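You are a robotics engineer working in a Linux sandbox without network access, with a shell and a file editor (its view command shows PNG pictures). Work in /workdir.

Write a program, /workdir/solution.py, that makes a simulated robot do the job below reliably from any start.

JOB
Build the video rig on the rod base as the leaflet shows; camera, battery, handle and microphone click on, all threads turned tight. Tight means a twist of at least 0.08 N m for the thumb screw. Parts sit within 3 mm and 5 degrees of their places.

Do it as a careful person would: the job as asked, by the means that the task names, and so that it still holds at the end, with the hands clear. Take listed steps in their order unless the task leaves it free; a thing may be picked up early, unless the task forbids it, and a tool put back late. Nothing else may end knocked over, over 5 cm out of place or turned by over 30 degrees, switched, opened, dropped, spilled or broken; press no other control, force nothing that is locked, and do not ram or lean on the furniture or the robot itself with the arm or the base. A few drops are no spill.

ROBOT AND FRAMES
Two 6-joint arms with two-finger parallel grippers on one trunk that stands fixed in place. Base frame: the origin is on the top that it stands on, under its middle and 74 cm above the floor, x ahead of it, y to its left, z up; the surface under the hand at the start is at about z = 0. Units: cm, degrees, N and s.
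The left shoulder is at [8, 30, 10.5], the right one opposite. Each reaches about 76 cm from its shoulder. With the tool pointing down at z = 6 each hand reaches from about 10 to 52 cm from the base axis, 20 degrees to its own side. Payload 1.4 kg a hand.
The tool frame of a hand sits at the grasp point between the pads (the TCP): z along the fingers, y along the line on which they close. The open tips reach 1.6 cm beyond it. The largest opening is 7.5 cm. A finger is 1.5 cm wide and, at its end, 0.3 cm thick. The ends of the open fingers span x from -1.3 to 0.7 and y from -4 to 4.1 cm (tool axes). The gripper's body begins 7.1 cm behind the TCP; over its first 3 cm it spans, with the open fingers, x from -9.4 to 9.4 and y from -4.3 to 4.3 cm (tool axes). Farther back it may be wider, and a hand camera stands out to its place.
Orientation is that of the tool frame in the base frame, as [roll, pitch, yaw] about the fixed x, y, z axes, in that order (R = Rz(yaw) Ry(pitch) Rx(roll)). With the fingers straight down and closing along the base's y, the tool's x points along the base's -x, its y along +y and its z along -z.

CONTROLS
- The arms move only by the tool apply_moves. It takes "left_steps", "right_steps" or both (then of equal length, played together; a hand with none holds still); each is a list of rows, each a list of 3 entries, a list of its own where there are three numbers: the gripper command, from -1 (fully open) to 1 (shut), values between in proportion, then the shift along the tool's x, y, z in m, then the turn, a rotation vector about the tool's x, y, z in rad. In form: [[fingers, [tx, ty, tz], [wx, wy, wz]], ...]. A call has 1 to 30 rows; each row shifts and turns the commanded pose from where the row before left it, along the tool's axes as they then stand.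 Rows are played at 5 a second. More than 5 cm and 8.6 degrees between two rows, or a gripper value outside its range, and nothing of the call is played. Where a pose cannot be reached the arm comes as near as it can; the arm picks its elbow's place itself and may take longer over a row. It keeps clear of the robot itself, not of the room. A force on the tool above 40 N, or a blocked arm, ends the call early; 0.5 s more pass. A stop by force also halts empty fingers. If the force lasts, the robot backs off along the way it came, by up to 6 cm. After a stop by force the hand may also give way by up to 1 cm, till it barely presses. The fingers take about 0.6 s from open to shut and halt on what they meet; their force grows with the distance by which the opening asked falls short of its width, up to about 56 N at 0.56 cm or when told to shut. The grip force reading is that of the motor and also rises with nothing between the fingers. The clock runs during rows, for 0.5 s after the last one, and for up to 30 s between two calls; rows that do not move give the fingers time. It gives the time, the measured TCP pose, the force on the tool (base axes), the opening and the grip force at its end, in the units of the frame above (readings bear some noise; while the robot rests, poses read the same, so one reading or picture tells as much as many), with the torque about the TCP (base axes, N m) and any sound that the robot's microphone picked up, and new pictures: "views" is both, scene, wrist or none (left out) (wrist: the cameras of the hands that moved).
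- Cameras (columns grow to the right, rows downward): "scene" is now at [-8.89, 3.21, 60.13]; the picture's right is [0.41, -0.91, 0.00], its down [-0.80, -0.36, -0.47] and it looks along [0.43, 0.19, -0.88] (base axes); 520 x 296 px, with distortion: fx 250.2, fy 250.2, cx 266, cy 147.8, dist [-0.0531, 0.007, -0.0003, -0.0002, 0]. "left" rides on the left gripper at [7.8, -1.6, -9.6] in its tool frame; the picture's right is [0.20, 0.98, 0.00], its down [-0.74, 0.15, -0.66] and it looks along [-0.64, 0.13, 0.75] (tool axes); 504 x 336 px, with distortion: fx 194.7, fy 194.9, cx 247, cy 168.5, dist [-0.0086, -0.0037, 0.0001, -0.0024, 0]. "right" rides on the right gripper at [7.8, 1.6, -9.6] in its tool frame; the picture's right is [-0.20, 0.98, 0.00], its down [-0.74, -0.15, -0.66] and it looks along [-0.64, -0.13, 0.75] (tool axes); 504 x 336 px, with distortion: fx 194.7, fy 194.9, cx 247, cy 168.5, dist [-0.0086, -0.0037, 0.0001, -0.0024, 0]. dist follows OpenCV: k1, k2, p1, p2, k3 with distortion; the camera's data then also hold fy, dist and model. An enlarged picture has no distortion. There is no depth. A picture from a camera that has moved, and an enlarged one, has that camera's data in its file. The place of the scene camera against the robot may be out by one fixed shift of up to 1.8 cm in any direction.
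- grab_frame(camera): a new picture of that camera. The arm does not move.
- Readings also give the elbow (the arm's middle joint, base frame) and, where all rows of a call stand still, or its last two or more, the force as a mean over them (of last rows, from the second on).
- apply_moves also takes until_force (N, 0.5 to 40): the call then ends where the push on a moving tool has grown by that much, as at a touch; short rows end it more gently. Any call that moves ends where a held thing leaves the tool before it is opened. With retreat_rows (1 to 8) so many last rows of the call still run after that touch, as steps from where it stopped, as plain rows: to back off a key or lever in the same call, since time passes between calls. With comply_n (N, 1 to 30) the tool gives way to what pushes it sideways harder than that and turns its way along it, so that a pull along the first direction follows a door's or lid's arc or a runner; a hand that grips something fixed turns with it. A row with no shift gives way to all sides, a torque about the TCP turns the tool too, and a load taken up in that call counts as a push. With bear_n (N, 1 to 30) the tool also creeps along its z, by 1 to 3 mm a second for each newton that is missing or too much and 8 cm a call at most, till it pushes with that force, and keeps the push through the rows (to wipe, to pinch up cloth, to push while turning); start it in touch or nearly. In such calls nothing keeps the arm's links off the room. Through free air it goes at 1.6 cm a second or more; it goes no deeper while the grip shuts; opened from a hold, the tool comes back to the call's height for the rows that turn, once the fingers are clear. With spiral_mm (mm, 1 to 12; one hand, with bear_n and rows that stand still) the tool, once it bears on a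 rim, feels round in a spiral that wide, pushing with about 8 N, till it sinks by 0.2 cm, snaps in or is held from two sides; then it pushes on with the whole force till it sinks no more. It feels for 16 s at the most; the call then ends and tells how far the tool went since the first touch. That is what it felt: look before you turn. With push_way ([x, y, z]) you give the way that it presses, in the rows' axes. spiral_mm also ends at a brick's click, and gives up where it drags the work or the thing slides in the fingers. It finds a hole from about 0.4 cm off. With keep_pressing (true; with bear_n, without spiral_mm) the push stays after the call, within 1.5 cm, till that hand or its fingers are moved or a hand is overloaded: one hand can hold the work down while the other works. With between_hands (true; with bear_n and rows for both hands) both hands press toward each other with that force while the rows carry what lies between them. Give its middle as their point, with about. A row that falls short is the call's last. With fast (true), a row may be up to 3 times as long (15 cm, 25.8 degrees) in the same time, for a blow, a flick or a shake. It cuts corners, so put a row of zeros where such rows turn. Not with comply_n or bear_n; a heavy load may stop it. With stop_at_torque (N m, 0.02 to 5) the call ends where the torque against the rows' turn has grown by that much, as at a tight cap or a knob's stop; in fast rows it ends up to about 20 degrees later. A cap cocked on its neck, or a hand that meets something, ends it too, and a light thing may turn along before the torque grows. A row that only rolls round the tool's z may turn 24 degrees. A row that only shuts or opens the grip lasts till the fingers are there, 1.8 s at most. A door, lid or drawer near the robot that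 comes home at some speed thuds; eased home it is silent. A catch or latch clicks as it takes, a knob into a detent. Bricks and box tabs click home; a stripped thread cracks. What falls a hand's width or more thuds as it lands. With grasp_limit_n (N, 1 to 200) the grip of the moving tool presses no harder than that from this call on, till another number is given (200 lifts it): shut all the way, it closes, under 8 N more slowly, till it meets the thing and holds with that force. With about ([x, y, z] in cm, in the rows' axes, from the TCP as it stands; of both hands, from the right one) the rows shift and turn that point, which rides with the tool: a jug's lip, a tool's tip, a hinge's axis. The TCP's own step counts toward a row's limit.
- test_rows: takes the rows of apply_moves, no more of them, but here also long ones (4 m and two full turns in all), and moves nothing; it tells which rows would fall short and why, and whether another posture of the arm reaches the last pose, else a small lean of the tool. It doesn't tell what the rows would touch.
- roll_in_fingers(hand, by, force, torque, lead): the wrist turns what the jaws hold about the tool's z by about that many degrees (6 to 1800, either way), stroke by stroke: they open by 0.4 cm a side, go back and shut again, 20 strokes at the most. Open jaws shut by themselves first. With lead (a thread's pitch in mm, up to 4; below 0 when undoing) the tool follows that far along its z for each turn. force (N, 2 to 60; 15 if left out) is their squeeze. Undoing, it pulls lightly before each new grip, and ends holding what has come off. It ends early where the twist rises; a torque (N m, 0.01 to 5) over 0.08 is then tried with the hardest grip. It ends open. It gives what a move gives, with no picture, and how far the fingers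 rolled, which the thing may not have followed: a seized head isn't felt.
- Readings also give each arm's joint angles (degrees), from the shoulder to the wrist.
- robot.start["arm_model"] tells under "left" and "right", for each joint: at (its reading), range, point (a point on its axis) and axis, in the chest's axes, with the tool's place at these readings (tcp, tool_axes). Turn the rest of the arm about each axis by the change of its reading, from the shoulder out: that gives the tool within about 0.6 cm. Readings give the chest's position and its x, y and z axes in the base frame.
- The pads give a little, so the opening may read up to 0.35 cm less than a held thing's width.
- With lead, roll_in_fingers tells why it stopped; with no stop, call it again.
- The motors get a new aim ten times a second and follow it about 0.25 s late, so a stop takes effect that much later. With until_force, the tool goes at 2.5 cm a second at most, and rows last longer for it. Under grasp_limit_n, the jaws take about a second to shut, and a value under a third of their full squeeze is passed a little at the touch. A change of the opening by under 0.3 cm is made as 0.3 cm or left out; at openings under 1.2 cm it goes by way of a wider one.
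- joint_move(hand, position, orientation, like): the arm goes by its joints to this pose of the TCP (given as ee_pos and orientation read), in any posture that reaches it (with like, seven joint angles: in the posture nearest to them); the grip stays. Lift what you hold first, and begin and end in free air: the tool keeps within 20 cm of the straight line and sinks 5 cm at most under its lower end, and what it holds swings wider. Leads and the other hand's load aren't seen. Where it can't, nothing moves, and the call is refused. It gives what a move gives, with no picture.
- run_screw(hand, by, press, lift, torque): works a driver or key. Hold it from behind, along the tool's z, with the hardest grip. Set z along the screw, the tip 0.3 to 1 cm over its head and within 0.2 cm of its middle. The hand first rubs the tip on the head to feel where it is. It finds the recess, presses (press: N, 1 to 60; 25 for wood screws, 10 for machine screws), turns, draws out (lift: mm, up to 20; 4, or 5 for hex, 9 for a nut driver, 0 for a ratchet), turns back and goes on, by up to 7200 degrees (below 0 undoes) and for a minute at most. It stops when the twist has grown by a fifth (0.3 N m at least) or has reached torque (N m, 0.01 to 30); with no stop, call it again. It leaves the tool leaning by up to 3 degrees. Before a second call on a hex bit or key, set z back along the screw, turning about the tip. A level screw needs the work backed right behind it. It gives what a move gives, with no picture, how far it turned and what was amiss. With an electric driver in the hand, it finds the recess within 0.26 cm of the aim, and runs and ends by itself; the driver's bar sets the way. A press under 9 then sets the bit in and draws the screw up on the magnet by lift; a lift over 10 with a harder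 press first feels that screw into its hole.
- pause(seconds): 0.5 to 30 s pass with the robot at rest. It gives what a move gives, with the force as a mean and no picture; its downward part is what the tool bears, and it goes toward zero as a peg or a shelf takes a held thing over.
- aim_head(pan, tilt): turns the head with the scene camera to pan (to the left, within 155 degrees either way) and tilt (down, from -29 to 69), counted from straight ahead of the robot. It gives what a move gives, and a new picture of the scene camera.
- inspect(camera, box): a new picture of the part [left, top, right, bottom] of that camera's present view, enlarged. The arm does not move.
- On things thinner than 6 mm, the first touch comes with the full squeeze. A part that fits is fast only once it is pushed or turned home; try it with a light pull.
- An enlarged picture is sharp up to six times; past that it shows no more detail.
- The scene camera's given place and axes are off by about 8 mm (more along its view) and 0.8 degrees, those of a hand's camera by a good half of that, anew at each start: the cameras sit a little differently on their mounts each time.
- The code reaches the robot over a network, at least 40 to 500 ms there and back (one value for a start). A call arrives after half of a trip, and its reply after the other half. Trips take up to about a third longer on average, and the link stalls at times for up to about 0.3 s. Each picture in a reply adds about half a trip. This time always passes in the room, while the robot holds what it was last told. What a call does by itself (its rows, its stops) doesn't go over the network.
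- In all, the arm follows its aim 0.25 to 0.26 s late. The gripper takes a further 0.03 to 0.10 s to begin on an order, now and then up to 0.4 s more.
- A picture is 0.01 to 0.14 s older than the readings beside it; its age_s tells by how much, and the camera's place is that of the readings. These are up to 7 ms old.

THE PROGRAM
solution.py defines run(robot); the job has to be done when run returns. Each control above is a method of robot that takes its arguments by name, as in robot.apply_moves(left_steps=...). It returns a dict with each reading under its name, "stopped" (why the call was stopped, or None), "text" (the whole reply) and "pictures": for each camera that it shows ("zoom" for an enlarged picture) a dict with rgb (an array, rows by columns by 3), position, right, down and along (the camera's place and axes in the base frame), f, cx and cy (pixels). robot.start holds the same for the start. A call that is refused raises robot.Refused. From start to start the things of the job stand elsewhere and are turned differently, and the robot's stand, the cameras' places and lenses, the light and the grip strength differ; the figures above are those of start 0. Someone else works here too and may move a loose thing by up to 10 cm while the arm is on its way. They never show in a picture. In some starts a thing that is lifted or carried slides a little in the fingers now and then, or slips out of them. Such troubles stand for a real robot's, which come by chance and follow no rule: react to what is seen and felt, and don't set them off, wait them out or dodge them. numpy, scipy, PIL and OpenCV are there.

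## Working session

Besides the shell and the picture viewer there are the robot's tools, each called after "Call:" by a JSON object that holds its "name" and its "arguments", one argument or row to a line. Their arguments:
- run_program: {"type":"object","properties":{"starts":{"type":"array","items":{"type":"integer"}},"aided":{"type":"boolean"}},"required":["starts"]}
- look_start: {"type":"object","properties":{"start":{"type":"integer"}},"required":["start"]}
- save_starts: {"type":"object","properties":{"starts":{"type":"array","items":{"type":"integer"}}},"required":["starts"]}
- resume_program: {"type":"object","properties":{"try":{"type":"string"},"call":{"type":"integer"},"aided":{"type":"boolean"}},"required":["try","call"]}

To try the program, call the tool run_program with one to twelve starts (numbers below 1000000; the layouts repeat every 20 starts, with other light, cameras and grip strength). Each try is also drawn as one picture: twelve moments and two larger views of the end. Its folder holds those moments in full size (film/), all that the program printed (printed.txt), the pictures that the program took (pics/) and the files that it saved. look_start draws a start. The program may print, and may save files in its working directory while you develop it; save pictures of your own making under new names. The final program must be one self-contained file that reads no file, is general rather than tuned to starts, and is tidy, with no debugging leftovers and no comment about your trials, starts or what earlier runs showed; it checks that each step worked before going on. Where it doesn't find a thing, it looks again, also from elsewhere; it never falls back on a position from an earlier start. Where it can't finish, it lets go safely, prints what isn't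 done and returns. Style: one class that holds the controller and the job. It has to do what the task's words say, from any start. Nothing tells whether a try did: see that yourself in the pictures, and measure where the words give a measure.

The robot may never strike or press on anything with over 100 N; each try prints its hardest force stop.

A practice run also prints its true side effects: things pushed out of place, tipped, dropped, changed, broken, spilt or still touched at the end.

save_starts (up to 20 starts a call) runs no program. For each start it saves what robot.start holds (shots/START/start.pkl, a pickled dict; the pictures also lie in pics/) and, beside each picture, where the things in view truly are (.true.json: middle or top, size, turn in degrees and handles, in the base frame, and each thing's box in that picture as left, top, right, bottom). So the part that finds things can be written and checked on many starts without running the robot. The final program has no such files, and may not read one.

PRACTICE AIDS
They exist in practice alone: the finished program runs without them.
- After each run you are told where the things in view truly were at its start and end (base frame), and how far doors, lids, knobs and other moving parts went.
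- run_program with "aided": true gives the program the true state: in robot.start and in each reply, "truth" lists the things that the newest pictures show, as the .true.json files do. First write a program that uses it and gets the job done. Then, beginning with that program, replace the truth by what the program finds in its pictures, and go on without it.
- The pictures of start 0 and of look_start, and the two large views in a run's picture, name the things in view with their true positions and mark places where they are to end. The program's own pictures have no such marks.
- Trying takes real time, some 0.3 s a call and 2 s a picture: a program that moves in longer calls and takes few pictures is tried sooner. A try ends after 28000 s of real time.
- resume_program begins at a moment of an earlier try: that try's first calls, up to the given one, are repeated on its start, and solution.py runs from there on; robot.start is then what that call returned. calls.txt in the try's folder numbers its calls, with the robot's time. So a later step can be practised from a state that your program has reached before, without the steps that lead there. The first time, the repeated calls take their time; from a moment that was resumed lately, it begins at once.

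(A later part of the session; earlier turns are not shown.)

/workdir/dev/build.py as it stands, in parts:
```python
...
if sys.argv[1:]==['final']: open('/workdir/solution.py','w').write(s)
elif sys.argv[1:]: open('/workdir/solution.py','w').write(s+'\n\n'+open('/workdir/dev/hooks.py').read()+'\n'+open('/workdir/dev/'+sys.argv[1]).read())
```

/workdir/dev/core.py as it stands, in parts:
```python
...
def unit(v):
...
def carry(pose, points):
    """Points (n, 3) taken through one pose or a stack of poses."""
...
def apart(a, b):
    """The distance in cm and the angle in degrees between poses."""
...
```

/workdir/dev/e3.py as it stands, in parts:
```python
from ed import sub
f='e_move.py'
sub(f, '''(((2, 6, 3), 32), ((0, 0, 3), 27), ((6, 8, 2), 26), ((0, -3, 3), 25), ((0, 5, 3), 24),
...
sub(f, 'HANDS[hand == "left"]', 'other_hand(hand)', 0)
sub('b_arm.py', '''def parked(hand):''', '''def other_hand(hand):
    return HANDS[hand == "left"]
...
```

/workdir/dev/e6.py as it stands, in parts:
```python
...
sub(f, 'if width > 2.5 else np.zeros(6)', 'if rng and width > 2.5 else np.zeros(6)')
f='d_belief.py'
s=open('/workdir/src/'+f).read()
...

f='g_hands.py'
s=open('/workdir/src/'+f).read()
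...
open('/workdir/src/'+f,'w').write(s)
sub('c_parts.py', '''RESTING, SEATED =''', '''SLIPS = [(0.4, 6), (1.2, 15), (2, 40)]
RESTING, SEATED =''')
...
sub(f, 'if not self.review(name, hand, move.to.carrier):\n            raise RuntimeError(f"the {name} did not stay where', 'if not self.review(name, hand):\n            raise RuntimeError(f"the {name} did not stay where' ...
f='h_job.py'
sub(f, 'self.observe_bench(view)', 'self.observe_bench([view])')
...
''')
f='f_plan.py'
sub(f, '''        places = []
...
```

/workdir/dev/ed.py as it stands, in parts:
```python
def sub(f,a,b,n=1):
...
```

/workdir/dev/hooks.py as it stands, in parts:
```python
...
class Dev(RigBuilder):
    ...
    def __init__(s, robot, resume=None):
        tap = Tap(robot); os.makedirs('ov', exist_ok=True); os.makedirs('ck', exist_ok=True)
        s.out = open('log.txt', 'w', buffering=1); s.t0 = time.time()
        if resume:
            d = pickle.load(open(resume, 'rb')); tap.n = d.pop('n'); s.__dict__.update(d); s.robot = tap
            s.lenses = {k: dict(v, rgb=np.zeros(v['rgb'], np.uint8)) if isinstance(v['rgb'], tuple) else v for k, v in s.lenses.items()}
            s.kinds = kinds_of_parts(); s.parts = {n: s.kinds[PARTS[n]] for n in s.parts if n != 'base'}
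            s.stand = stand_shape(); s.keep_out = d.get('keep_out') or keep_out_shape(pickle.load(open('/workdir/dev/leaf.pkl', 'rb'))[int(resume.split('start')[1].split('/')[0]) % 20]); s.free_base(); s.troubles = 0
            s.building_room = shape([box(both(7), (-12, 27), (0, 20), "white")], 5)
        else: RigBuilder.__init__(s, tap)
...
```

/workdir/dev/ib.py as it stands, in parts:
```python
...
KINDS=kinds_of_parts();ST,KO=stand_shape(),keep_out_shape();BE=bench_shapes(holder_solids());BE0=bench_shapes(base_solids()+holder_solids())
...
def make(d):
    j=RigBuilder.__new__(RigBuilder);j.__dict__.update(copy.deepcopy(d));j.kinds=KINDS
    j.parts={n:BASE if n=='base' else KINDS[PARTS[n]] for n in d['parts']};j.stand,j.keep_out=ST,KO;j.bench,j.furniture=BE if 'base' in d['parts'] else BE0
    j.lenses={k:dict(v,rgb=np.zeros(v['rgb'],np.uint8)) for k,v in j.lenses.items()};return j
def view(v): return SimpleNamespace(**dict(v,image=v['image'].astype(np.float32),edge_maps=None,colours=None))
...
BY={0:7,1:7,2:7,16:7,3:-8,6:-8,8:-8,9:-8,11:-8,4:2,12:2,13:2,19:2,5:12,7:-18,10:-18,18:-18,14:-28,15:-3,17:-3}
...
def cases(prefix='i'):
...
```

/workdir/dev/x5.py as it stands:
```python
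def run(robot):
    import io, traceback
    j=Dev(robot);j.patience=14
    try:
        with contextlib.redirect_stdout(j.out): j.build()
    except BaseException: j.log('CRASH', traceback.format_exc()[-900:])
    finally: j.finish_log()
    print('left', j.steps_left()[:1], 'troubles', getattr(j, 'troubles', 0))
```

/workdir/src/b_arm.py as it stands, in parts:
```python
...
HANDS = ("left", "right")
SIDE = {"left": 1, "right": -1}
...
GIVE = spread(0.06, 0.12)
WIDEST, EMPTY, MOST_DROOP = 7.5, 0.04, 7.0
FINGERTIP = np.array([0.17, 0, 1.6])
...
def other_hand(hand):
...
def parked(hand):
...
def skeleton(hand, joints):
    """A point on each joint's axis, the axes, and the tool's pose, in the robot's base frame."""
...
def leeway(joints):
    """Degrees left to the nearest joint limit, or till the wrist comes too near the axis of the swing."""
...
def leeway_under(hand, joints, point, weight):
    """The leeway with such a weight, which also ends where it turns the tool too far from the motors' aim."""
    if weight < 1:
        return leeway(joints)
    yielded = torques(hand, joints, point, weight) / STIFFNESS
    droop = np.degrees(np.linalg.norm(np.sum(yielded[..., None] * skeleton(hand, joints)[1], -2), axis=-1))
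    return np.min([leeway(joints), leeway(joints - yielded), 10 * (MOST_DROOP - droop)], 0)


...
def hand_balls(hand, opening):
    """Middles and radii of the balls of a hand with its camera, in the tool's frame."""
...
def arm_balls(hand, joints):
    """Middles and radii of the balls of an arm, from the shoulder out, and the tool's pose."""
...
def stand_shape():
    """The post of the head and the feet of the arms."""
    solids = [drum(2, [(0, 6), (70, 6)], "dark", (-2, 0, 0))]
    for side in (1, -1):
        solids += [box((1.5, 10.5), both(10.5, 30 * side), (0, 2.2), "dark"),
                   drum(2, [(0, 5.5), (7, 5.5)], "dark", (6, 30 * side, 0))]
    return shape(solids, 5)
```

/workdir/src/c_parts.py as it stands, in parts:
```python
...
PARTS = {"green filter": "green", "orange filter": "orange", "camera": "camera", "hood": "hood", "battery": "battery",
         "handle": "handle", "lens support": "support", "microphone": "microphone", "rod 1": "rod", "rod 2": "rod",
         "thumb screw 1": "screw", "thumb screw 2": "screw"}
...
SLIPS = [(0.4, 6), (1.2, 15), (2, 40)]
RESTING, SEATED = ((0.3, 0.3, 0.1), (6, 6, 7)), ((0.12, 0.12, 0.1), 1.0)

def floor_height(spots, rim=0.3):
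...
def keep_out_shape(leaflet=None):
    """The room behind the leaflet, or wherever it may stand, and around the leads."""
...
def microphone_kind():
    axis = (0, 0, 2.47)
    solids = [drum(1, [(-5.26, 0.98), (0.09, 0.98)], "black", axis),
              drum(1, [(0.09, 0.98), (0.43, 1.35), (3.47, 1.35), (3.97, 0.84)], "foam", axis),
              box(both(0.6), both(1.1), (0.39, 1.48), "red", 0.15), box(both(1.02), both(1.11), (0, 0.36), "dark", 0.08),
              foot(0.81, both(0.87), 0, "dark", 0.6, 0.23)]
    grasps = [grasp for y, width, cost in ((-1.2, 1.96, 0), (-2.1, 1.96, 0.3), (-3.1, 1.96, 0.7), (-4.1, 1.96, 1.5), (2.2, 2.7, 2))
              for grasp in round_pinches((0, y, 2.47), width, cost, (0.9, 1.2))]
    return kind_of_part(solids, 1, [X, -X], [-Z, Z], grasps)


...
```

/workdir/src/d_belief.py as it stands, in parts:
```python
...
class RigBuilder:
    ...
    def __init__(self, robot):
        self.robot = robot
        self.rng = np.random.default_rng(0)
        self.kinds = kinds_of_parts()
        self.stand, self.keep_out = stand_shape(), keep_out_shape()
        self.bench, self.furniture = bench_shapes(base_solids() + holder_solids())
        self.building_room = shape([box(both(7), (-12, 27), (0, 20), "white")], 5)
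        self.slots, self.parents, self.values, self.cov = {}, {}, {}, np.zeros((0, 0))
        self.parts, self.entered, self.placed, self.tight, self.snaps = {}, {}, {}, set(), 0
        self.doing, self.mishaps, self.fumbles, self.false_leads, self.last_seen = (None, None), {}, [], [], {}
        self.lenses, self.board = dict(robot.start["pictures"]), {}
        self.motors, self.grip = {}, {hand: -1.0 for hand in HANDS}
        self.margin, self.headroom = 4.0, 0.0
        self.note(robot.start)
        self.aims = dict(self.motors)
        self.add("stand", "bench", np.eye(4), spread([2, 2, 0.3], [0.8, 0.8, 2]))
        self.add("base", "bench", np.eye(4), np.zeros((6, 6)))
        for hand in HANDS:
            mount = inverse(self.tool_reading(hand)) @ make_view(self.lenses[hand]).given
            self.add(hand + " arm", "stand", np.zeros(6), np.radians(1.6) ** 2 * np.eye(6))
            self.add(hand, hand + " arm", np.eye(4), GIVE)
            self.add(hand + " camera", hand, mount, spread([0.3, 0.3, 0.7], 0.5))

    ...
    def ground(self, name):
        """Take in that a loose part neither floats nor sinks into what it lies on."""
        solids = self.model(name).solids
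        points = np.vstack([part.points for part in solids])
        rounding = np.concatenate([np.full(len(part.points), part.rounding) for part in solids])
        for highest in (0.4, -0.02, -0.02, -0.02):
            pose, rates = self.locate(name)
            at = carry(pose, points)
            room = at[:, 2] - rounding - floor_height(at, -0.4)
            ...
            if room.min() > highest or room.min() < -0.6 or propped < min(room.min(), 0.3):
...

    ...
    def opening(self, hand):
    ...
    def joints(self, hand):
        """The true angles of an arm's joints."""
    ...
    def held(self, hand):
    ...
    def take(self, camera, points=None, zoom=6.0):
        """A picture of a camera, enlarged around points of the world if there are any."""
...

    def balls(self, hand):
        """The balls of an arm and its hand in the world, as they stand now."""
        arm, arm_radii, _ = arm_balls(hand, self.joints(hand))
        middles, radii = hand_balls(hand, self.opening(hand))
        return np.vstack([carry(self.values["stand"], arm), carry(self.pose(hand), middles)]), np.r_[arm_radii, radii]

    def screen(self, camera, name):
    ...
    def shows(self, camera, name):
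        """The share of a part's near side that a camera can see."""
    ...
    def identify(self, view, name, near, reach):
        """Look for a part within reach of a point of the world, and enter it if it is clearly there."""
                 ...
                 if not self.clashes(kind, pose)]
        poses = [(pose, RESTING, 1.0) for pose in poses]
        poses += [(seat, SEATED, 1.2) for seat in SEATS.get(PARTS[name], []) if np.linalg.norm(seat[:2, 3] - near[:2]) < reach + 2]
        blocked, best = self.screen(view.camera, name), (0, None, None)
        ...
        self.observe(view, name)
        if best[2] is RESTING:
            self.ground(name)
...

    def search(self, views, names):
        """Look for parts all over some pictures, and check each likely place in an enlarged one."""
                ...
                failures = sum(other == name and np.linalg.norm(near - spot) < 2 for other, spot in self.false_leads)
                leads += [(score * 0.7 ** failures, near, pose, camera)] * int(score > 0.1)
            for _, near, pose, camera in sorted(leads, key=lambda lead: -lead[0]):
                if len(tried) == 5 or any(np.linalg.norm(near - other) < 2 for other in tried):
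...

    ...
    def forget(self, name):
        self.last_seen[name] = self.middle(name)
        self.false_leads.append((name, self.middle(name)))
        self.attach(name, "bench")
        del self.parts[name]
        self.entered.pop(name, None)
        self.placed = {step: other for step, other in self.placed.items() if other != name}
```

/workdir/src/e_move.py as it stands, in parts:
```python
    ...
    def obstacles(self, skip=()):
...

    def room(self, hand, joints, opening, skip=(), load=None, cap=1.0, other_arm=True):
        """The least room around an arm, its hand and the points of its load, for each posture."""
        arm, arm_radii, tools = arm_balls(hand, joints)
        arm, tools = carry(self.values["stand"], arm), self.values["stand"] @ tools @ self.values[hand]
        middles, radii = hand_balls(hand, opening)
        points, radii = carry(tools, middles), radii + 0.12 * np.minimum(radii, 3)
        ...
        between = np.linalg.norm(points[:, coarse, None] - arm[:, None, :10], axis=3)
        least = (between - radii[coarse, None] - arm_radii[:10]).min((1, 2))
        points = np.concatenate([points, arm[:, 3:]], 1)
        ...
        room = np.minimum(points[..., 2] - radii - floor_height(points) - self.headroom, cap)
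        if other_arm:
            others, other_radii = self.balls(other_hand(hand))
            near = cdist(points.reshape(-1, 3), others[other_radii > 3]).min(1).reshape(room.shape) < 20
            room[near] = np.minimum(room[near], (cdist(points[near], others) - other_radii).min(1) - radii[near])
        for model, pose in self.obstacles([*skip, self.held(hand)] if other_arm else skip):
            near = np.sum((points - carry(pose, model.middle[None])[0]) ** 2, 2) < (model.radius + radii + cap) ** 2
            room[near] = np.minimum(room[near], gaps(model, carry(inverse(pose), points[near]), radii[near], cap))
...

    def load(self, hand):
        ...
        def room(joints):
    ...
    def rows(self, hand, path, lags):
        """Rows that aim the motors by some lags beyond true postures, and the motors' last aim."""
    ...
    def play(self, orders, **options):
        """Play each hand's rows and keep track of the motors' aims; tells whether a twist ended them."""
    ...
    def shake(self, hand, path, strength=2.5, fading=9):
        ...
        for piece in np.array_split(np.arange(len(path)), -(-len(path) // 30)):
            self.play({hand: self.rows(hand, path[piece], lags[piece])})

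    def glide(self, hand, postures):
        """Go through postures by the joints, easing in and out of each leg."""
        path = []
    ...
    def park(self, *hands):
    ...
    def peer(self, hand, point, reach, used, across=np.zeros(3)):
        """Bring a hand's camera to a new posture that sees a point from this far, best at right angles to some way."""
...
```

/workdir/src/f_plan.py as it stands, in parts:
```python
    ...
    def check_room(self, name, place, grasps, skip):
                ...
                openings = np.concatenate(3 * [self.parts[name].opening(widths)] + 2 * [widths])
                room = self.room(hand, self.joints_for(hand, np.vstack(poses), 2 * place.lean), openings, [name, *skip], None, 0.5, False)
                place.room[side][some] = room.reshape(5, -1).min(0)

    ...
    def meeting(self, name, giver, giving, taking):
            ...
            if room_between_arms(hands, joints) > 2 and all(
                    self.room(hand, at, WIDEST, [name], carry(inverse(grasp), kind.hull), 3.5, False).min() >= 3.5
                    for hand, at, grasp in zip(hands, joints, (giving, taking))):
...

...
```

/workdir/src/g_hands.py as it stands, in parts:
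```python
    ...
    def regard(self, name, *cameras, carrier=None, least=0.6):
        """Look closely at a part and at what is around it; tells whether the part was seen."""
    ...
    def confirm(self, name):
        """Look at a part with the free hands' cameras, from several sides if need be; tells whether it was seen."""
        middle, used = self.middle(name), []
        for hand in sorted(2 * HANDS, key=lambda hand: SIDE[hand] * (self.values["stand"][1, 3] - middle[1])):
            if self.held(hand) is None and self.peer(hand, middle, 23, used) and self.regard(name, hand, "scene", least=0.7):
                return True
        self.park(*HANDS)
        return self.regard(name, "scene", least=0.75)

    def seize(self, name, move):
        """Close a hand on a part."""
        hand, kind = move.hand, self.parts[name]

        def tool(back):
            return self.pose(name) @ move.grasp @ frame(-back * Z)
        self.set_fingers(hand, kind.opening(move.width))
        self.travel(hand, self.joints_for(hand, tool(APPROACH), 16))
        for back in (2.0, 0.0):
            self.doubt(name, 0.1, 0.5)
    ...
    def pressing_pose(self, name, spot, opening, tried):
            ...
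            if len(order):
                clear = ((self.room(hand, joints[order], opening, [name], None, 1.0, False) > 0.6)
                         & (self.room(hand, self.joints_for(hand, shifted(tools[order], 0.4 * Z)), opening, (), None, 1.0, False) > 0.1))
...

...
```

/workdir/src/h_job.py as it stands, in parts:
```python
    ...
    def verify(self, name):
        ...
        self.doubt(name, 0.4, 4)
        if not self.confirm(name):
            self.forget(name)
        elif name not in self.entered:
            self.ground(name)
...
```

```bash
cd /workdir/dev; python3 - <<'EOF'
from ed import sub
sub('b_arm.py','''    """The leeway with such a weight, which also ends where it turns the tool too far from the motors' aim."""''',
'''    """The leeway with such a weight, which also ends where it draws the tool too far from the motors' aim."""''')
sub('b_arm.py','''    droop = np.degrees(np.linalg.norm(np.sum(yielded[..., None] * skeleton(hand, joints)[1], -2), axis=-1))
    return np.min([leeway(joints), leeway(joints - yielded), 10 * (MOST_DROOP - droop)], 0)''',
'''    droop = apart(skeleton(hand, joints)[2], skeleton(hand, joints - yielded)[2])[0]
    return np.min([leeway(joints), leeway(joints - yielded), 20 * (MOST_DROOP - droop)], 0)''')
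sub('b_arm.py','''7.5, 0.04, 7.0''','''7.5, 0.04, 3.55''')
sub('b_arm.py','''[(0, 6), (70, 6)]''','''[(0, 7.2), (70, 7.2)]''')
sub('e_move.py','''        """The least room around an arm, its hand and the points of its load, for each posture."""''',
'''        """The least room around an arm, its hand and the points of its load, for each posture.

        When planning ahead, the other arm counts as parked.
        """''')
sub('e_move.py','''cap=1.0, other_arm=True)''','''cap=1.0, ahead=False)''')
sub('e_move.py','''arm_radii[:10]).min((1, 2))''','''arm_radii[:10]).min((1, 2)) - 0.6''')
sub('e_move.py','''        if other_arm:
            others, other_radii = self.balls(other_hand(hand))
            near = cdist(points.reshape(-1, 3), others[other_radii > 3]).min(1).reshape(room.shape) < 20
            room[near] = np.minimum(room[near], (cdist(points[near], others) - other_radii).min(1) - radii[near])
        for model, pose in self.obstacles([*skip, self.held(hand)] if other_arm else skip):
''','''        others, other_radii = self.balls(other_hand(hand), parked(other_hand(hand)) if ahead else None)
        other_radii = other_radii + 0.7 * (other_radii > 3.5)
        near = cdist(points.reshape(-1, 3), others[other_radii > 3]).min(1).reshape(room.shape) < (14 if ahead else 20)
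        room[near] = np.minimum(room[near], (cdist(points[near], others) - other_radii).min(1) - radii[near])
        for model, pose in self.obstacles(skip if ahead else [*skip, self.held(hand)]):
''')
sub('d_belief.py','''    def balls(self, hand):
        """The balls of an arm and its hand in the world, as they stand now."""
        arm, arm_radii, _ = arm_balls(hand, self.joints(hand))
        middles, radii = hand_balls(hand, self.opening(hand))
        return np.vstack([carry(self.values["stand"], arm), carry(self.pose(hand), middles)]), np.r_[arm_radii, radii]
''','''    def balls(self, hand, joints=None):
        """The balls of an arm and its hand in the world, in some posture or as they stand now."""
        arm, arm_radii, tool = arm_balls(hand, self.joints(hand) if joints is None else joints)
        middles, radii = hand_balls(hand, self.opening(hand))
        return carry(self.values["stand"], np.vstack([arm, carry(tool @ self.values[hand], middles)])), np.r_[arm_radii, radii]
''')
sub('f_plan.py','None, 0.5, False)','None, 0.5, True)')
sub('f_plan.py','3.5, False)','3.5, True)')
sub('g_hands.py','None, 1.0, False)','None, 1.0, True)',0)
sub('e_move.py','''            self.play({hand: self.rows(hand, path[piece], lags[piece])})
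''','''            self.play({hand: self.rows(hand, path[piece], lags[piece])})
            if "would meet" in self.reply["text"]:
                raise RuntimeError(f"the {hand} arm is too near the robot itself")
''')
# parts over the board's edge
sub('c_parts.py','''RESTING, SEATED = ((0.3, 0.3, 0.1), (6, 6, 7)), ((0.12, 0.12, 0.1), 1.0)''',
'''RESTING, OVERHANGING, SEATED = ((0.3, 0.3, 0.1), (6, 6, 7)), (0.4, 10), ((0.12, 0.12, 0.1), 1.0)''')
sub('c_parts.py','''[X, -X], [-Z, Z], grasps)''','''[X, -X], [-Z, Z, unit(X - 0.6 * Z), unit(-X - 0.6 * Z)], grasps)''')
sub('d_belief.py','''        poses = [(pose, RESTING, 1.0) for pose in poses]
''','''        poses = [(pose, OVERHANGING if np.ptp(floor_height(carry(pose, kind.hull))) else RESTING, 1.0) for pose in poses]
''')
sub('d_belief.py','''        if best[2] is RESTING:''','''        if best[2] is not SEATED:''')
sub('g_hands.py','''        """Look at a part with the free hands' cameras, from several sides if need be; tells whether it was seen."""
        middle, used = self.middle(name), []
        for hand in sorted(2 * HANDS, key=lambda hand: SIDE[hand] * (self.values["stand"][1, 3] - middle[1])):
            if self.held(hand) is None and self.peer(hand, middle, 23, used) and self.regard(name, hand, "scene", least=0.7):
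                return True
        self.park(*HANDS)
        return self.regard(name, "scene", least=0.75)
''','''        """Look at a part with the free hands' cameras, from several sides if need be; tells whether it was seen.

        A loose part that does not show as expected is looked for afresh around there.
        """
        middle, used = self.middle(name), []
        for hand in sorted(2 * HANDS, key=lambda hand: SIDE[hand] * (self.values["stand"][1, 3] - middle[1])):
            if self.held(hand) or not self.peer(hand, middle, 23, used):
                continue
            if self.regard(name, hand, "scene", least=0.7) and self.regard(name, hand, least=0.75):
                return True
            if name not in self.entered and self.shows(hand, name) > 0.6:
                self.forget(name)
                self.search([self.take(hand)], [name])
                return name in self.parts and self.regard(name, hand, "scene")
        self.park(*HANDS)
        return self.regard(name, "scene", least=0.75)
''')
sub('h_job.py','''        if not self.confirm(name):
            self.forget(name)
''','''        if not self.confirm(name):
            self.forget(name)
''')
sub('d_belief.py','''        del self.parts[name]
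        self.entered.pop(name, None)''','''        self.parts.pop(name, None)
        self.entered.pop(name, None)''')
sub('d_belief.py','''        self.last_seen[name] = self.middle(name)
        self.false_leads.append((name, self.middle(name)))
''','''        self.last_seen[name] = self.pose(name)[:3, 3]
''')
s=open('t39.py').read();open('t39.py','w').write(s)
EOF
python3 build.py x5.py; cat > t51.py <<'EOF'
from ib import *
LEAF=pickle.load(open('leaf.pkl','rb'))
W={'microphone':'microphone','battery':'battery','screw':'screw','camera':'box camera','handle':'handle','hood':'hood','support':'support','rod':'rod'}
T={s:[t for f in glob.glob(f'/workdir/shots/{s}/pics/*.true.json') for t in json.load(open(f))['things'] if 'centre' in t] for s in range(20)}
for s,n,(st,v,name,near,reach,ok,pose) in cases():
    if PARTS[name] not in sys.argv[1:] or not ok or n>30: continue
    j=make(st);j.keep_out=keep_out_shape(LEAF[s]);v=view(v)
    if not j.identify(v,name,near,reach): print(s,n,name,'MISSED');continue
    ts=[t for t in T[s] if W[PARTS[name]] in t['name']]
    if not ts: continue
    c=[np.array(t['centre'])-[25 if s==0 else 30,BY[s],0] for t in ts];k=np.argmin([np.linalg.norm(x-j.middle(name)) for x in c])
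    print(s,n,name,'new',j.middle(name)-c[k],'old',j.middle(name,pose)-c[k],'tilt',int(np.degrees(np.arccos(j.pose(name)[2,2]))),int(np.degrees(np.arccos(pose[2,2]))),ts[k]['tilt'],flush=True)
EOF
time python3 t51.py microphone battery screw camera handle hood support
```

```text
0 12 camera new [-0.07  0.   -0.03] old [-0.05 -0.01 -0.06] tilt 89 90 90
0 13 hood new [-0.11 -0.21  0.43] old [0.06 0.13 0.02] tilt 0 0 0
0 14 battery new [-0.09 -0.16  0.01] old [-0.09 -0.16  0.01] tilt 90 90 90
0 15 handle new [ 0.   -0.02 -0.02] old [ 0.02 -0.02 -0.04] tilt 91 91 91
0 17 microphone new [-0.1   0.05  0.03] old [-0.1   0.05  0.03] tilt 82 82 82
0 20 thumb screw 1 new [-0.1  -0.    0.06] old [-0.1  -0.    0.06] tilt 89 89 90
0 21 thumb screw 2 new [-0.05  0.02 -0.05] old [-0.05  0.01 -0.03] tilt 89 90 90
1 12 camera new [ 0.03 -0.05  0.01] old [ 0.03 -0.05  0.  ] tilt 89 89 90
1 13 hood new [ 0.05  0.06 -0.  ] old [ 0.05  0.1  -0.  ] tilt 0 0 0
1 14 battery new [-0.32 -0.05  0.08] old [-0.31 -0.05  0.07] tilt 91 91 90
1 15 handle new [ 0.04  0.01 -0.02] old [ 0.04  0.01 -0.02] tilt 2 2 0
1 16 lens support new [0.02 0.03 0.  ] old [ 0.03  0.04 -0.  ] tilt 0 0 0
1 17 microphone new [-0.01  0.02  0.05] old [-0.01  0.02  0.05] tilt 83 83 82
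1 21 thumb screw 1 new [-0.12  0.08 -0.04] old [-0.09  0.13 -0.04] tilt 90 88 90
1 22 thumb screw 2 new [ 0.53 -0.03 -0.53] old [ 0.73 -0.03 -0.78] tilt 84 90 92
2 12 camera new [ 0.09 -0.01  0.01] old [ 0.09 -0.   -0.  ] tilt 89 89 90
2 13 hood new [-0.32 -0.35  0.52] old [-0.04  0.1   0.01] tilt 0 0 0
2 14 battery new [ 0.1  -0.24 -0.14] old [ 0.18 -0.26 -0.19] tilt 90 90 91
2 15 handle new [0.09 0.09 0.01] old [0.09 0.09 0.  ] tilt 91 91 91
2 16 lens support new [-0.01  0.02  0.  ] old [0.   0.02 0.01] tilt 0 0 0
2 17 microphone new [ 0.05  0.02 -0.05] old [ 0.05  0.02 -0.05] tilt 100 100 101
2 21 thumb screw 1 new [-0.02 -0.03 -0.05] old [ 0.01 -0.02 -0.05] tilt 87 88 90
2 22 thumb screw 2 new [-0.06 -0.   -0.04] old [-0.06 -0.   -0.04] tilt 89 89 90
4 12 camera new [-0.19  0.18  0.33] old [ 0.35 -0.15 -0.71] tilt 95 95 90
4 13 hood new [ 0.02 -0.02  0.01] old [ 0.02 -0.02  0.01] tilt 0 0 0
4 14 battery new [-0.11  0.26  0.04] old [-0.11  0.27  0.04] tilt 90 90 90
4 15 handle new [ 0.02  0.   -0.03] old [-0.01  0.01 -0.01] tilt 91 92 91
4 16 lens support new [-0.04 -0.    0.01] old [-0.04 -0.02 -0.01] tilt 0 0 0
4 17 microphone new [-0.01  0.04  0.06] old [-0.03  0.03  0.08] tilt 80 80 82
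4 21 thumb screw 1 new [-0.01 -0.02 -0.04] old [-0.01 -0.01 -0.04] tilt 89 89 90
4 22 thumb screw 2 new [ 0.05  0.01 -0.05] old [ 0.02  0.   -0.03] tilt 90 90 90
5 12 camera new [-0.08  0.1   0.21] old [-0.09  0.1   0.23] tilt 95 95 90
5 13 hood new [-0.16 -0.39  0.52] old [ 0.12  0.17 -0.01] tilt 0 0 0
5 14 battery new [-0.27  0.02  0.04] old [-0.27  0.02  0.04] tilt 90 90 90
5 15 handle new [ 0.03  0.   -0.02] old [ 0.03  0.   -0.02] tilt 1 1 0
5 16 lens support new [-0.01  0.    0.02] old [-0.01  0.    0.02] tilt 0 0 0
5 17 microphone new [0.02 0.02 0.06] old [0.04 0.03 0.03] tilt 82 81 82
5 20 thumb screw 1 new [-0.06  0.02  0.05] old [-0.05  0.03  0.05] tilt 94 94 90
5 21 thumb screw 2 new [-0.01 -0.02 -0.05] old [-0.01 -0.02 -0.04] tilt 89 89 90
6 12 camera new [ 0.12 -0.03 -0.  ] old [ 0.12 -0.03 -0.01] tilt 90 90 90
6 13 hood new [0.08 0.1  0.02] old [0.09 0.11 0.01] tilt 0 0 0
6 14 battery new [-0.06  0.27  0.06] old [-0.07  0.27  0.06] tilt 91 91 90
6 15 handle new [ 0.14 -0.09 -0.02] old [ 0.14 -0.09 -0.02] tilt 91 91 91
6 16 lens support new [0.02 0.04 0.03] old [0.02 0.04 0.03] tilt 0 0 0
6 17 microphone new [-0.08  0.02  0.04] old [-0.08  0.02  0.04] tilt 83 83 82
6 20 thumb screw 1 new [ 0.08 -0.01 -0.07] old [ 0.05  0.01 -0.05] tilt 87 87 90
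6 21 thumb screw 2 new [ 0.01  0.03 -0.05] old [ 0.02  0.03 -0.05] tilt 87 87 90
7 12 camera new [-0.13  0.03  0.19] old [-0.23  0.2   0.41] tilt 89 89 90
7 13 hood new [0.05 0.09 0.01] old [0.05 0.09 0.01] tilt 0 0 0
7 14 battery new [-0.11 -0.14  0.1 ] old [-0.13 -0.12  0.14] tilt 91 91 90
7 15 handle new [-0.19  0.13  0.06] old [-0.2   0.14  0.07] tilt 88 87 91
7 16 lens support new [ 0.03  0.04 -0.  ] old [ 0.03  0.04 -0.  ] tilt 0 0 0
7 17 microphone new [-0.04 -0.02  0.  ] old [-0.04 -0.02  0.  ] tilt 101 101 102
7 20 thumb screw 1 new [ 0.04 -0.03 -0.06] old [ 0.07 -0.03 -0.06] tilt 89 89 92
7 21 thumb screw 2 new [-0.05 -0.07  0.05] old [-0.06 -0.06  0.05] tilt 89 89 90
8 12 camera new [ 0.06 -0.08  0.02] old [ 0.07 -0.09  0.01] tilt 89 89 90
8 13 hood new [-0.12 -0.18  0.42] old [ 0.13  0.12 -0.06] tilt 0 0 0
8 14 battery new [-0.24 -0.    0.02] old [-0.14 -0.05 -0.02] tilt 99 99 99
8 15 handle new [ 0.03  0.03 -0.03] old [ 0.04  0.03 -0.03] tilt 1 1 0
8 16 lens support new [ 0.02  0.   -0.01] old [ 0.02  0.   -0.01] tilt 0 0 0
8 17 microphone new [-0.03  0.01  0.06] old [-0.03  0.01  0.06] tilt 86 86 85
8 21 thumb screw 1 new [ 0.06 -0.07 -0.04] old [ 0.05 -0.07 -0.04] tilt 89 90 90
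8 22 thumb screw 2 new [ 0.04  0.03 -0.05] old [ 0.04  0.04 -0.05] tilt 89 89 90
9 12 camera new [0.03 0.02 0.06] old [0.03 0.02 0.05] tilt 88 88 90
9 13 hood new [-0.12 -0.16  0.45] old [ 0.12  0.11 -0.04] tilt 0 0 0
9 14 battery new [-0.26  0.08  0.04] old [ 0.39 -0.21 -0.59] tilt 99 99 99
9 15 handle new [ 0.1  -0.04 -0.02] old [ 0.11 -0.05 -0.03] tilt 91 91 91
9 16 lens support new [-0.01  0.05 -0.01] old [-0.01  0.04  0.  ] tilt 0 0 0
9 17 microphone new [ 0.16 -0.   -0.19] old [ 0.16 -0.   -0.19] tilt 0 0 0
9 21 thumb screw 1 new [ 0.   -0.01 -0.04] old [ 0.03 -0.   -0.06] tilt 89 88 90
9 22 thumb screw 2 new [ 0.11  0.04 -0.07] old [ 0.11  0.05 -0.07] tilt 87 87 90
10 12 camera new [-0.04  0.1   0.08] old [0.02 0.05 0.  ] tilt 90 90 90
10 13 hood new [ 0.11  0.08 -0.05] old [ 0.12  0.07 -0.04] tilt 0 0 0
10 14 battery new [0.07 0.28 0.14] old [0.07 0.28 0.14] tilt 88 88 90
10 15 handle new [ 0.03 -0.08 -0.02] old [ 0.03 -0.08 -0.02] tilt 90 90 91
10 16 lens support new [ 0.04  0.05 -0.05] old [ 0.04  0.05 -0.05] tilt 0 0 0
10 17 microphone new [-0.02  0.09  0.02] old [-2.03  1.07  1.32] tilt 59 25 59
10 22 thumb screw 1 new [ 0.05 -0.03 -0.02] old [ 0.06 -0.04 -0.06] tilt 90 89 90
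10 23 thumb screw 2 new [ 0.03 -0.06 -0.04] old [ 0.02 -0.05 -0.04] tilt 89 90 90
11 12 camera new [ 0.13 -0.03 -0.  ] old [ 0.12 -0.02  0.  ] tilt 90 90 90
11 13 hood new [-0.21 -0.08  0.53] old [ 0.06  0.04 -0.03] tilt 0 0 0
11 14 battery new [ 0.04 -0.25  0.01] old [ 0.01 -0.22  0.04] tilt 89 89 90
11 15 handle new [ 0.1  -0.02 -0.03] old [ 0.1  -0.02 -0.03] tilt 91 91 91
11 16 lens support new [-0.01 -0.01  0.05] old [-0.01 -0.01  0.04] tilt 1 1 0
11 17 microphone new [-0.07  0.06  0.01] old [0.01 0.06 0.29] tilt 60 78 59
11 20 thumb screw 1 new [ 0.09  0.03 -0.  ] old [ 0.08  0.03 -0.  ] tilt 91 92 90
11 21 thumb screw 2 new [ 0.04  0.02 -0.04] old [ 0.04  0.02 -0.04] tilt 89 89 90
12 12 camera new [-0.07  0.1   0.04] old [-0.04  0.07 -0.01] tilt 85 85 81
12 13 hood new [ 0.14  0.11 -0.05] old [ 0.14  0.12 -0.05] tilt 0 0 0
12 14 battery new [ 0.23 -0.19 -0.07] old [ 0.33 -0.22 -0.13] tilt 83 84 84
12 15 handle new [-0.07 -0.09 -0.04] old [-0.06 -0.1  -0.05] tilt 91 91 91
12 16 lens support new [ 0.01  0.09 -0.07] old [ 0.01  0.08 -0.05] tilt 0 0 0
12 17 microphone new [0.01 0.03 0.  ] old [-0.    0.02  0.01] tilt 75 75 76
12 20 thumb screw 1 new [ 0.03  0.03 -0.05] old [ 0.04  0.03 -0.07] tilt 88 87 90
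12 21 thumb screw 2 new [-0.05 -0.02 -0.04] old [-0.03 -0.01 -0.03] tilt 89 90 90
real	2m58.477s
user	2m45.748s
sys	0m3.295s
```

```bash
cd /workdir/dev; python3 - <<'EOF'
from ed import sub
sub('d_belief.py','for highest in (0.4, -0.02','for highest in (0.65, -0.02')
sub('d_belief.py','''        if best[2] is not SEATED:
            self.ground(name)
''','''        if best[2] is not SEATED:
            self.ground(name)
        if best[2] is OVERHANGING:
            ray = np.r_[0.4 * unit((eye[:3, 3] - self.middle(name)) @ self.pose(name)[:3, :3]), 0, 0, 0]
            self.cov[self.slots[name], self.slots[name]] += np.outer(ray, ray)
''')
sub('d_belief.py','''                leads += [(score * 0.7 ** failures, near, pose, camera)] * int(score > 0.1)
''','''                refuted = camera == "scene" and np.linalg.norm(near - self.refuted.get(name, np.inf)) < 2
                leads += [(score * 0.7 ** failures, near, pose, camera)] * int(score > 0.1 and not refuted)
''')
sub('d_belief.py','''        self.doing, self.mishaps, self.fumbles, self.false_leads, self.last_seen = (None, None), {}, [], [], {}
''','''        self.doing, self.mishaps, self.fumbles = (None, None), {}, []
        self.false_leads, self.refuted, self.last_seen = [], {}, {}
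''')
sub('g_hands.py','''                self.forget(name)
                self.search([self.take(hand)], [name])
''','''                self.refuted[name] = carry(self.pose(name), self.model(name).solids[self.parts[name].key].middle[None])[0]
                self.forget(name)
                self.search([self.take(hand)], [name])
''')
s=open('hooks.py').read().replace("s.__dict__.update(d); s.robot = tap","s.refuted = {}; s.__dict__.update(d); s.robot = tap");open('hooks.py','w').write(s)
s=open('ib.py').read().replace("j.kinds=KINDS","j.kinds=KINDS;j.refuted={}");open('ib.py','w').write(s)
EOF
python3 build.py x5.py; python3 t51.py hood camera | cut -c1-110; cat t25.py
```

```text
0 12 camera new [-0.07  0.   -0.03] old [-0.05 -0.01 -0.06] tilt 89 90 90
0 13 hood new [0.05 0.12 0.02] old [0.06 0.13 0.02] tilt 0 0 0
1 12 camera new [ 0.03 -0.05  0.01] old [ 0.03 -0.05  0.  ] tilt 89 89 90
1 13 hood new [ 0.05  0.06 -0.  ] old [ 0.05  0.1  -0.  ] tilt 0 0 0
2 12 camera new [ 0.09 -0.01  0.01] old [ 0.09 -0.   -0.  ] tilt 89 89 90
2 13 hood new [-0.06  0.07  0.  ] old [-0.04  0.1   0.01] tilt 0 0 0
4 12 camera new [-0.19  0.18  0.33] old [ 0.35 -0.15 -0.71] tilt 95 95 90
4 13 hood new [ 0.02 -0.02  0.01] old [ 0.02 -0.02  0.01] tilt 0 0 0
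5 12 camera new [-0.08  0.1   0.21] old [-0.09  0.1   0.23] tilt 95 95 90
5 13 hood new [ 0.09  0.08 -0.02] old [ 0.12  0.17 -0.01] tilt 0 0 0
6 12 camera new [ 0.12 -0.03 -0.  ] old [ 0.12 -0.03 -0.01] tilt 90 90 90
6 13 hood new [0.08 0.1  0.02] old [0.09 0.11 0.01] tilt 0 0 0
7 12 camera new [-0.13  0.03  0.19] old [-0.23  0.2   0.41] tilt 89 89 90
7 13 hood new [0.05 0.09 0.01] old [0.05 0.09 0.01] tilt 0 0 0
8 12 camera new [ 0.06 -0.08  0.02] old [ 0.07 -0.09  0.01] tilt 89 89 90
8 13 hood new [ 0.1   0.08 -0.04] old [ 0.13  0.12 -0.06] tilt 0 0 0
9 12 camera new [0.03 0.02 0.06] old [0.03 0.02 0.05] tilt 88 88 90
9 13 hood new [ 0.14  0.12 -0.05] old [ 0.12  0.11 -0.04] tilt 0 0 0
10 12 camera new [-0.04  0.1   0.08] old [0.02 0.05 0.  ] tilt 90 90 90
10 13 hood new [ 0.11  0.08 -0.05] old [ 0.12  0.07 -0.04] tilt 0 0 0
11 12 camera new [ 0.13 -0.03 -0.  ] old [ 0.12 -0.02  0.  ] tilt 90 90 90
11 13 hood new [ 0.1   0.05 -0.06] old [ 0.06  0.04 -0.03] tilt 0 0 0
12 12 camera new [-0.07  0.1   0.04] old [-0.04  0.07 -0.01] tilt 85 85 81
12 13 hood new [ 0.14  0.11 -0.05] old [ 0.14  0.12 -0.05] tilt 0 0 0
# offline test of the job's planning and routing with ideal motions
from core import *
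import os,pickle,time,glob,sys
np.set_printoptions(suppress=True,linewidth=170,precision=2)
db=pickle.load(open('db.pkl','rb'))
class Fake:
    class Refused(Exception): pass
    def __init__(s,n): s.start=pickle.load(open(f'/workdir/shots/{n}/start.pkl','rb'))
KN={'mic':'microphone','slide':'orange'}
lean=lambda T:int(np.degrees(np.arccos(-T[2,2].clip(-1,1))))
class Ideal(RigBuilder):
    def joints(s,h): return s.q[h]
    def opening(s,h): return s.w[h]
    def drive(s,h,path): s.q[h]=path[-1]
    def shake(s,h,path,*a): s.q[h]=path[-1]
    def settle(s,h,tool,*a): s.q[h]=s.joints_for(h,tool)
    def relax(s,*h,**k): pass
    def confirm(s,name): return True
    def regard(s,*a,**k): return True
    def review(s,*a,**k): return True
    def survey(s):
        for h in HANDS:
            if s.held(h) is None: s.park(h)
    def look_around(s): pass
    def set_fingers(s,h,w,**k):
        s.grip[h]=1 if w==0 else 0
        s.w[h]=w if w else s.doing[1].width-.1
    def seize(s,name,move):
        s.txt+=f' {name[:3]}{name[-1] if name[-1] in "12" else ""}:{move.hand[0]}{"H" if s.parents[name] in HANDS else ""}{lean(s.pose(name)@move.grasp)}';RigBuilder.seize(s,name,move)
    def screw_in(s,name,place):
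        s.advance(name,place,0,1);s.tight.add(name)
    def advance(s,name,move,gap,*a): return RigBuilder.advance(s,name,move,max(gap,0),*a)
    def put(s,name,move):
        s.txt+='>'+('' if move.to.step else 'S' if move.to.depth else 'A' if move.to.final else 'T')+str(lean(move.to.pose@move.turn@move.grasp));return RigBuilder.put(s,name,move)
    def push(s,*a): s.snaps=list(PRESS_POINTS).index(s.doing[0])+1;s.q[a[0]]=a[1]
    def persist(s,action,*a):
        def wrapped(*a):
            try: action(*a)
            except RuntimeError as e:
                import traceback;s.txt+=f' !!{e} {[f.name for f in traceback.extract_tb(e.__traceback__)][-4:-1]}'
                raise
        return RigBuilder.persist(s,wrapped,*a)
def make(sid):
    ds=[d for d in db if d['id']==sid]
    j=Ideal.__new__(Ideal);j.q={h:parked(h) for h in HANDS};j.w={h:7.5 for h in HANDS};j.txt='';j.__init__(Fake(3));j.values['stand']=frame(-ds[0]['b']);j.margin=1.5
    j.free_base()
    for d in ds:
        k=KN.get(d['kind'],d['kind'])
        if k=='orange': continue
        n=[n for n in j.missing() if PARTS[n]==k][0];j.add(n,'bench',d['pose'],spread(.1,1));j.parts[n]=j.kinds[k];j.ground(n)
    for k in ('green','orange'): j.add(k+' filter','bench',SEATS[k][0],GIVE);j.parts[k+' filter']=j.kinds[k]
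    return j,ds
if __name__=='__main__':
  import io,contextlib
  for sid in sorted({d['id'] for d in db}):
    if sys.argv[1:] and sid[9:] not in sys.argv[1:]: continue
    j,ds=make(sid);t=time.time();miss=j.missing()
    for step in STEPS:
        if not any(PARTS[n]==STEPS[step][0] for n in j.loose()):
            if step=='hood':j.add('hood','base',frame(STEPS[step][2]),GIVE);j.parts['hood']=j.kinds['hood'];j.entered['hood']=SimpleNamespace(to=j.goal(step),turn=np.eye(4));j.placed[step]='hood'
            continue
        with contextlib.redirect_stdout(io.StringIO()):
            if not j.persist(j.fit,step): j.txt+=' FAILED';break
    print('==',sid,ds[0]['b'][:2],miss,j.txt[:900],f'[{time.time()-t:.0f}s]',flush=True)
```

```bash
cd /workdir; ls; ls dev | head -100; wc -l src/*.py; cat dev/t25.py
```

```text
dev
pics
runs
shots
solution.py
src
src_045
start0
__pycache__
arm.pkl
boot.py
boot2.py
build.py
core.py
core047.py
db.pkl
dt.sh
e1.py
e2.py
e3.py
e4.py
e5.py
e6.py
ed.py
fin.py
fit.py
geo.py
hooks.py
hooks047.py
hv.pkl
ib.py
idset
k2.py
kin.py
lay.py
leaf.pkl
lg.sh
mkset.py
models.py
mont.py
ov.py
replay.py
sm.sh
st.py
t10.py
t11.py
t12.py
t13.py
t14.py
t15.py
t16.py
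t17.py
t18.py
t19.py
t2.py
t20.py
t21.py
t22.py
t23.py
t24.py
t25.py
t26.py
t27.py
t28.py
t29.py
t3.py
t30.py
t31.py
t32.py
t33.py
t34.py
t35.py
t36.py
t37.py
t38.py
t39.py
t4.py
t40.py
t41.py
t42.py
t43.py
t44.py
t45.py
t46.py
t47.py
t48.py
t49.py
t5.py
t50.py
t51.py
t6.py
t7.py
t8.py
t9.py
viz.py
vset.pkl
vt.py
x1.py
x2.py
x3.py
x4.py
x5.py
   498 src/a_geo.py
   181 src/b_arm.py
   293 src/c_parts.py
   472 src/d_belief.py
   220 src/e_move.py
   202 src/f_plan.py
   341 src/g_hands.py
   277 src/h_job.py
  2484 total
# offline test of the job's planning and routing with ideal motions
from core import *
import os,pickle,time,glob,sys
np.set_printoptions(suppress=True,linewidth=170,precision=2)
db=pickle.load(open('db.pkl','rb'))
class Fake:
    class Refused(Exception): pass
    def __init__(s,n): s.start=pickle.load(open(f'/workdir/shots/{n}/start.pkl','rb'))
KN={'mic':'microphone','slide':'orange'}
lean=lambda T:int(np.degrees(np.arccos(-T[2,2].clip(-1,1))))
class Ideal(RigBuilder):
    def joints(s,h): return s.q[h]
    def opening(s,h): return s.w[h]
    def drive(s,h,path): s.q[h]=path[-1]
    def shake(s,h,path,*a): s.q[h]=path[-1]
    def settle(s,h,tool,*a): s.q[h]=s.joints_for(h,tool)
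    def relax(s,*h,**k): pass
    def confirm(s,name): return True
    def regard(s,*a,**k): return True
    def review(s,*a,**k): return True
    def survey(s):
        for h in HANDS:
            if s.held(h) is None: s.park(h)
    def look_around(s): pass
    def set_fingers(s,h,w,**k):
        s.grip[h]=1 if w==0 else 0
        s.w[h]=w if w else s.doing[1].width-.1
    def seize(s,name,move):
        s.txt+=f' {name[:3]}{name[-1] if name[-1] in "12" else ""}:{move.hand[0]}{"H" if s.parents[name] in HANDS else ""}{lean(s.pose(name)@move.grasp)}';RigBuilder.seize(s,name,move)
    def screw_in(s,name,place):
        s.advance(name,place,0,1);s.tight.add(name)
    def advance(s,name,move,gap,*a): return RigBuilder.advance(s,name,move,max(gap,0),*a)
    def put(s,name,move):
        s.txt+='>'+('' if move.to.step else 'S' if move.to.depth else 'A' if move.to.final else 'T')+str(lean(move.to.pose@move.turn@move.grasp));return RigBuilder.put(s,name,move)
    def push(s,*a): s.snaps=list(PRESS_POINTS).index(s.doing[0])+1;s.q[a[0]]=a[1]
    def persist(s,action,*a):
        def wrapped(*a):
            try: action(*a)
            except RuntimeError as e:
                import traceback;s.txt+=f' !!{e} {[f.name for f in traceback.extract_tb(e.__traceback__)][-4:-1]}'
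                raise
        return RigBuilder.persist(s,wrapped,*a)
def make(sid):
    ds=[d for d in db if d['id']==sid]
    j=Ideal.__new__(Ideal);j.q={h:parked(h) for h in HANDS};j.w={h:7.5 for h in HANDS};j.txt='';j.__init__(Fake(3));j.values['stand']=frame(-ds[0]['b']);j.margin=1.5
    j.free_base()
    for d in ds:
        k=KN.get(d['kind'],d['kind'])
        if k=='orange': continue
        n=[n for n in j.missing() if PARTS[n]==k][0];j.add(n,'bench',d['pose'],spread(.1,1));j.parts[n]=j.kinds[k];j.ground(n)
    for k in ('green','orange'): j.add(k+' filter','bench',SEATS[k][0],GIVE);j.parts[k+' filter']=j.kinds[k]
    return j,ds
if __name__=='__main__':
  import io,contextlib
  for sid in sorted({d['id'] for d in db}):
    if sys.argv[1:] and sid[9:] not in sys.argv[1:]: continue
    j,ds=make(sid);t=time.time();miss=j.missing()
    for step in STEPS:
        if not any(PARTS[n]==STEPS[step][0] for n in j.loose()):
            if step=='hood':j.add('hood','base',frame(STEPS[step][2]),GIVE);j.parts['hood']=j.kinds['hood'];j.entered['hood']=SimpleNamespace(to=j.goal(step),turn=np.eye(4));j.placed[step]='hood'
            continue
        with contextlib.redirect_stdout(io.StringIO()):
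            if not j.persist(j.fit,step): j.txt+=' FAILED';break
    print('==',sid,ds[0]['b'][:2],miss,j.txt[:900],f'[{time.time()-t:.0f}s]',flush=True)
```

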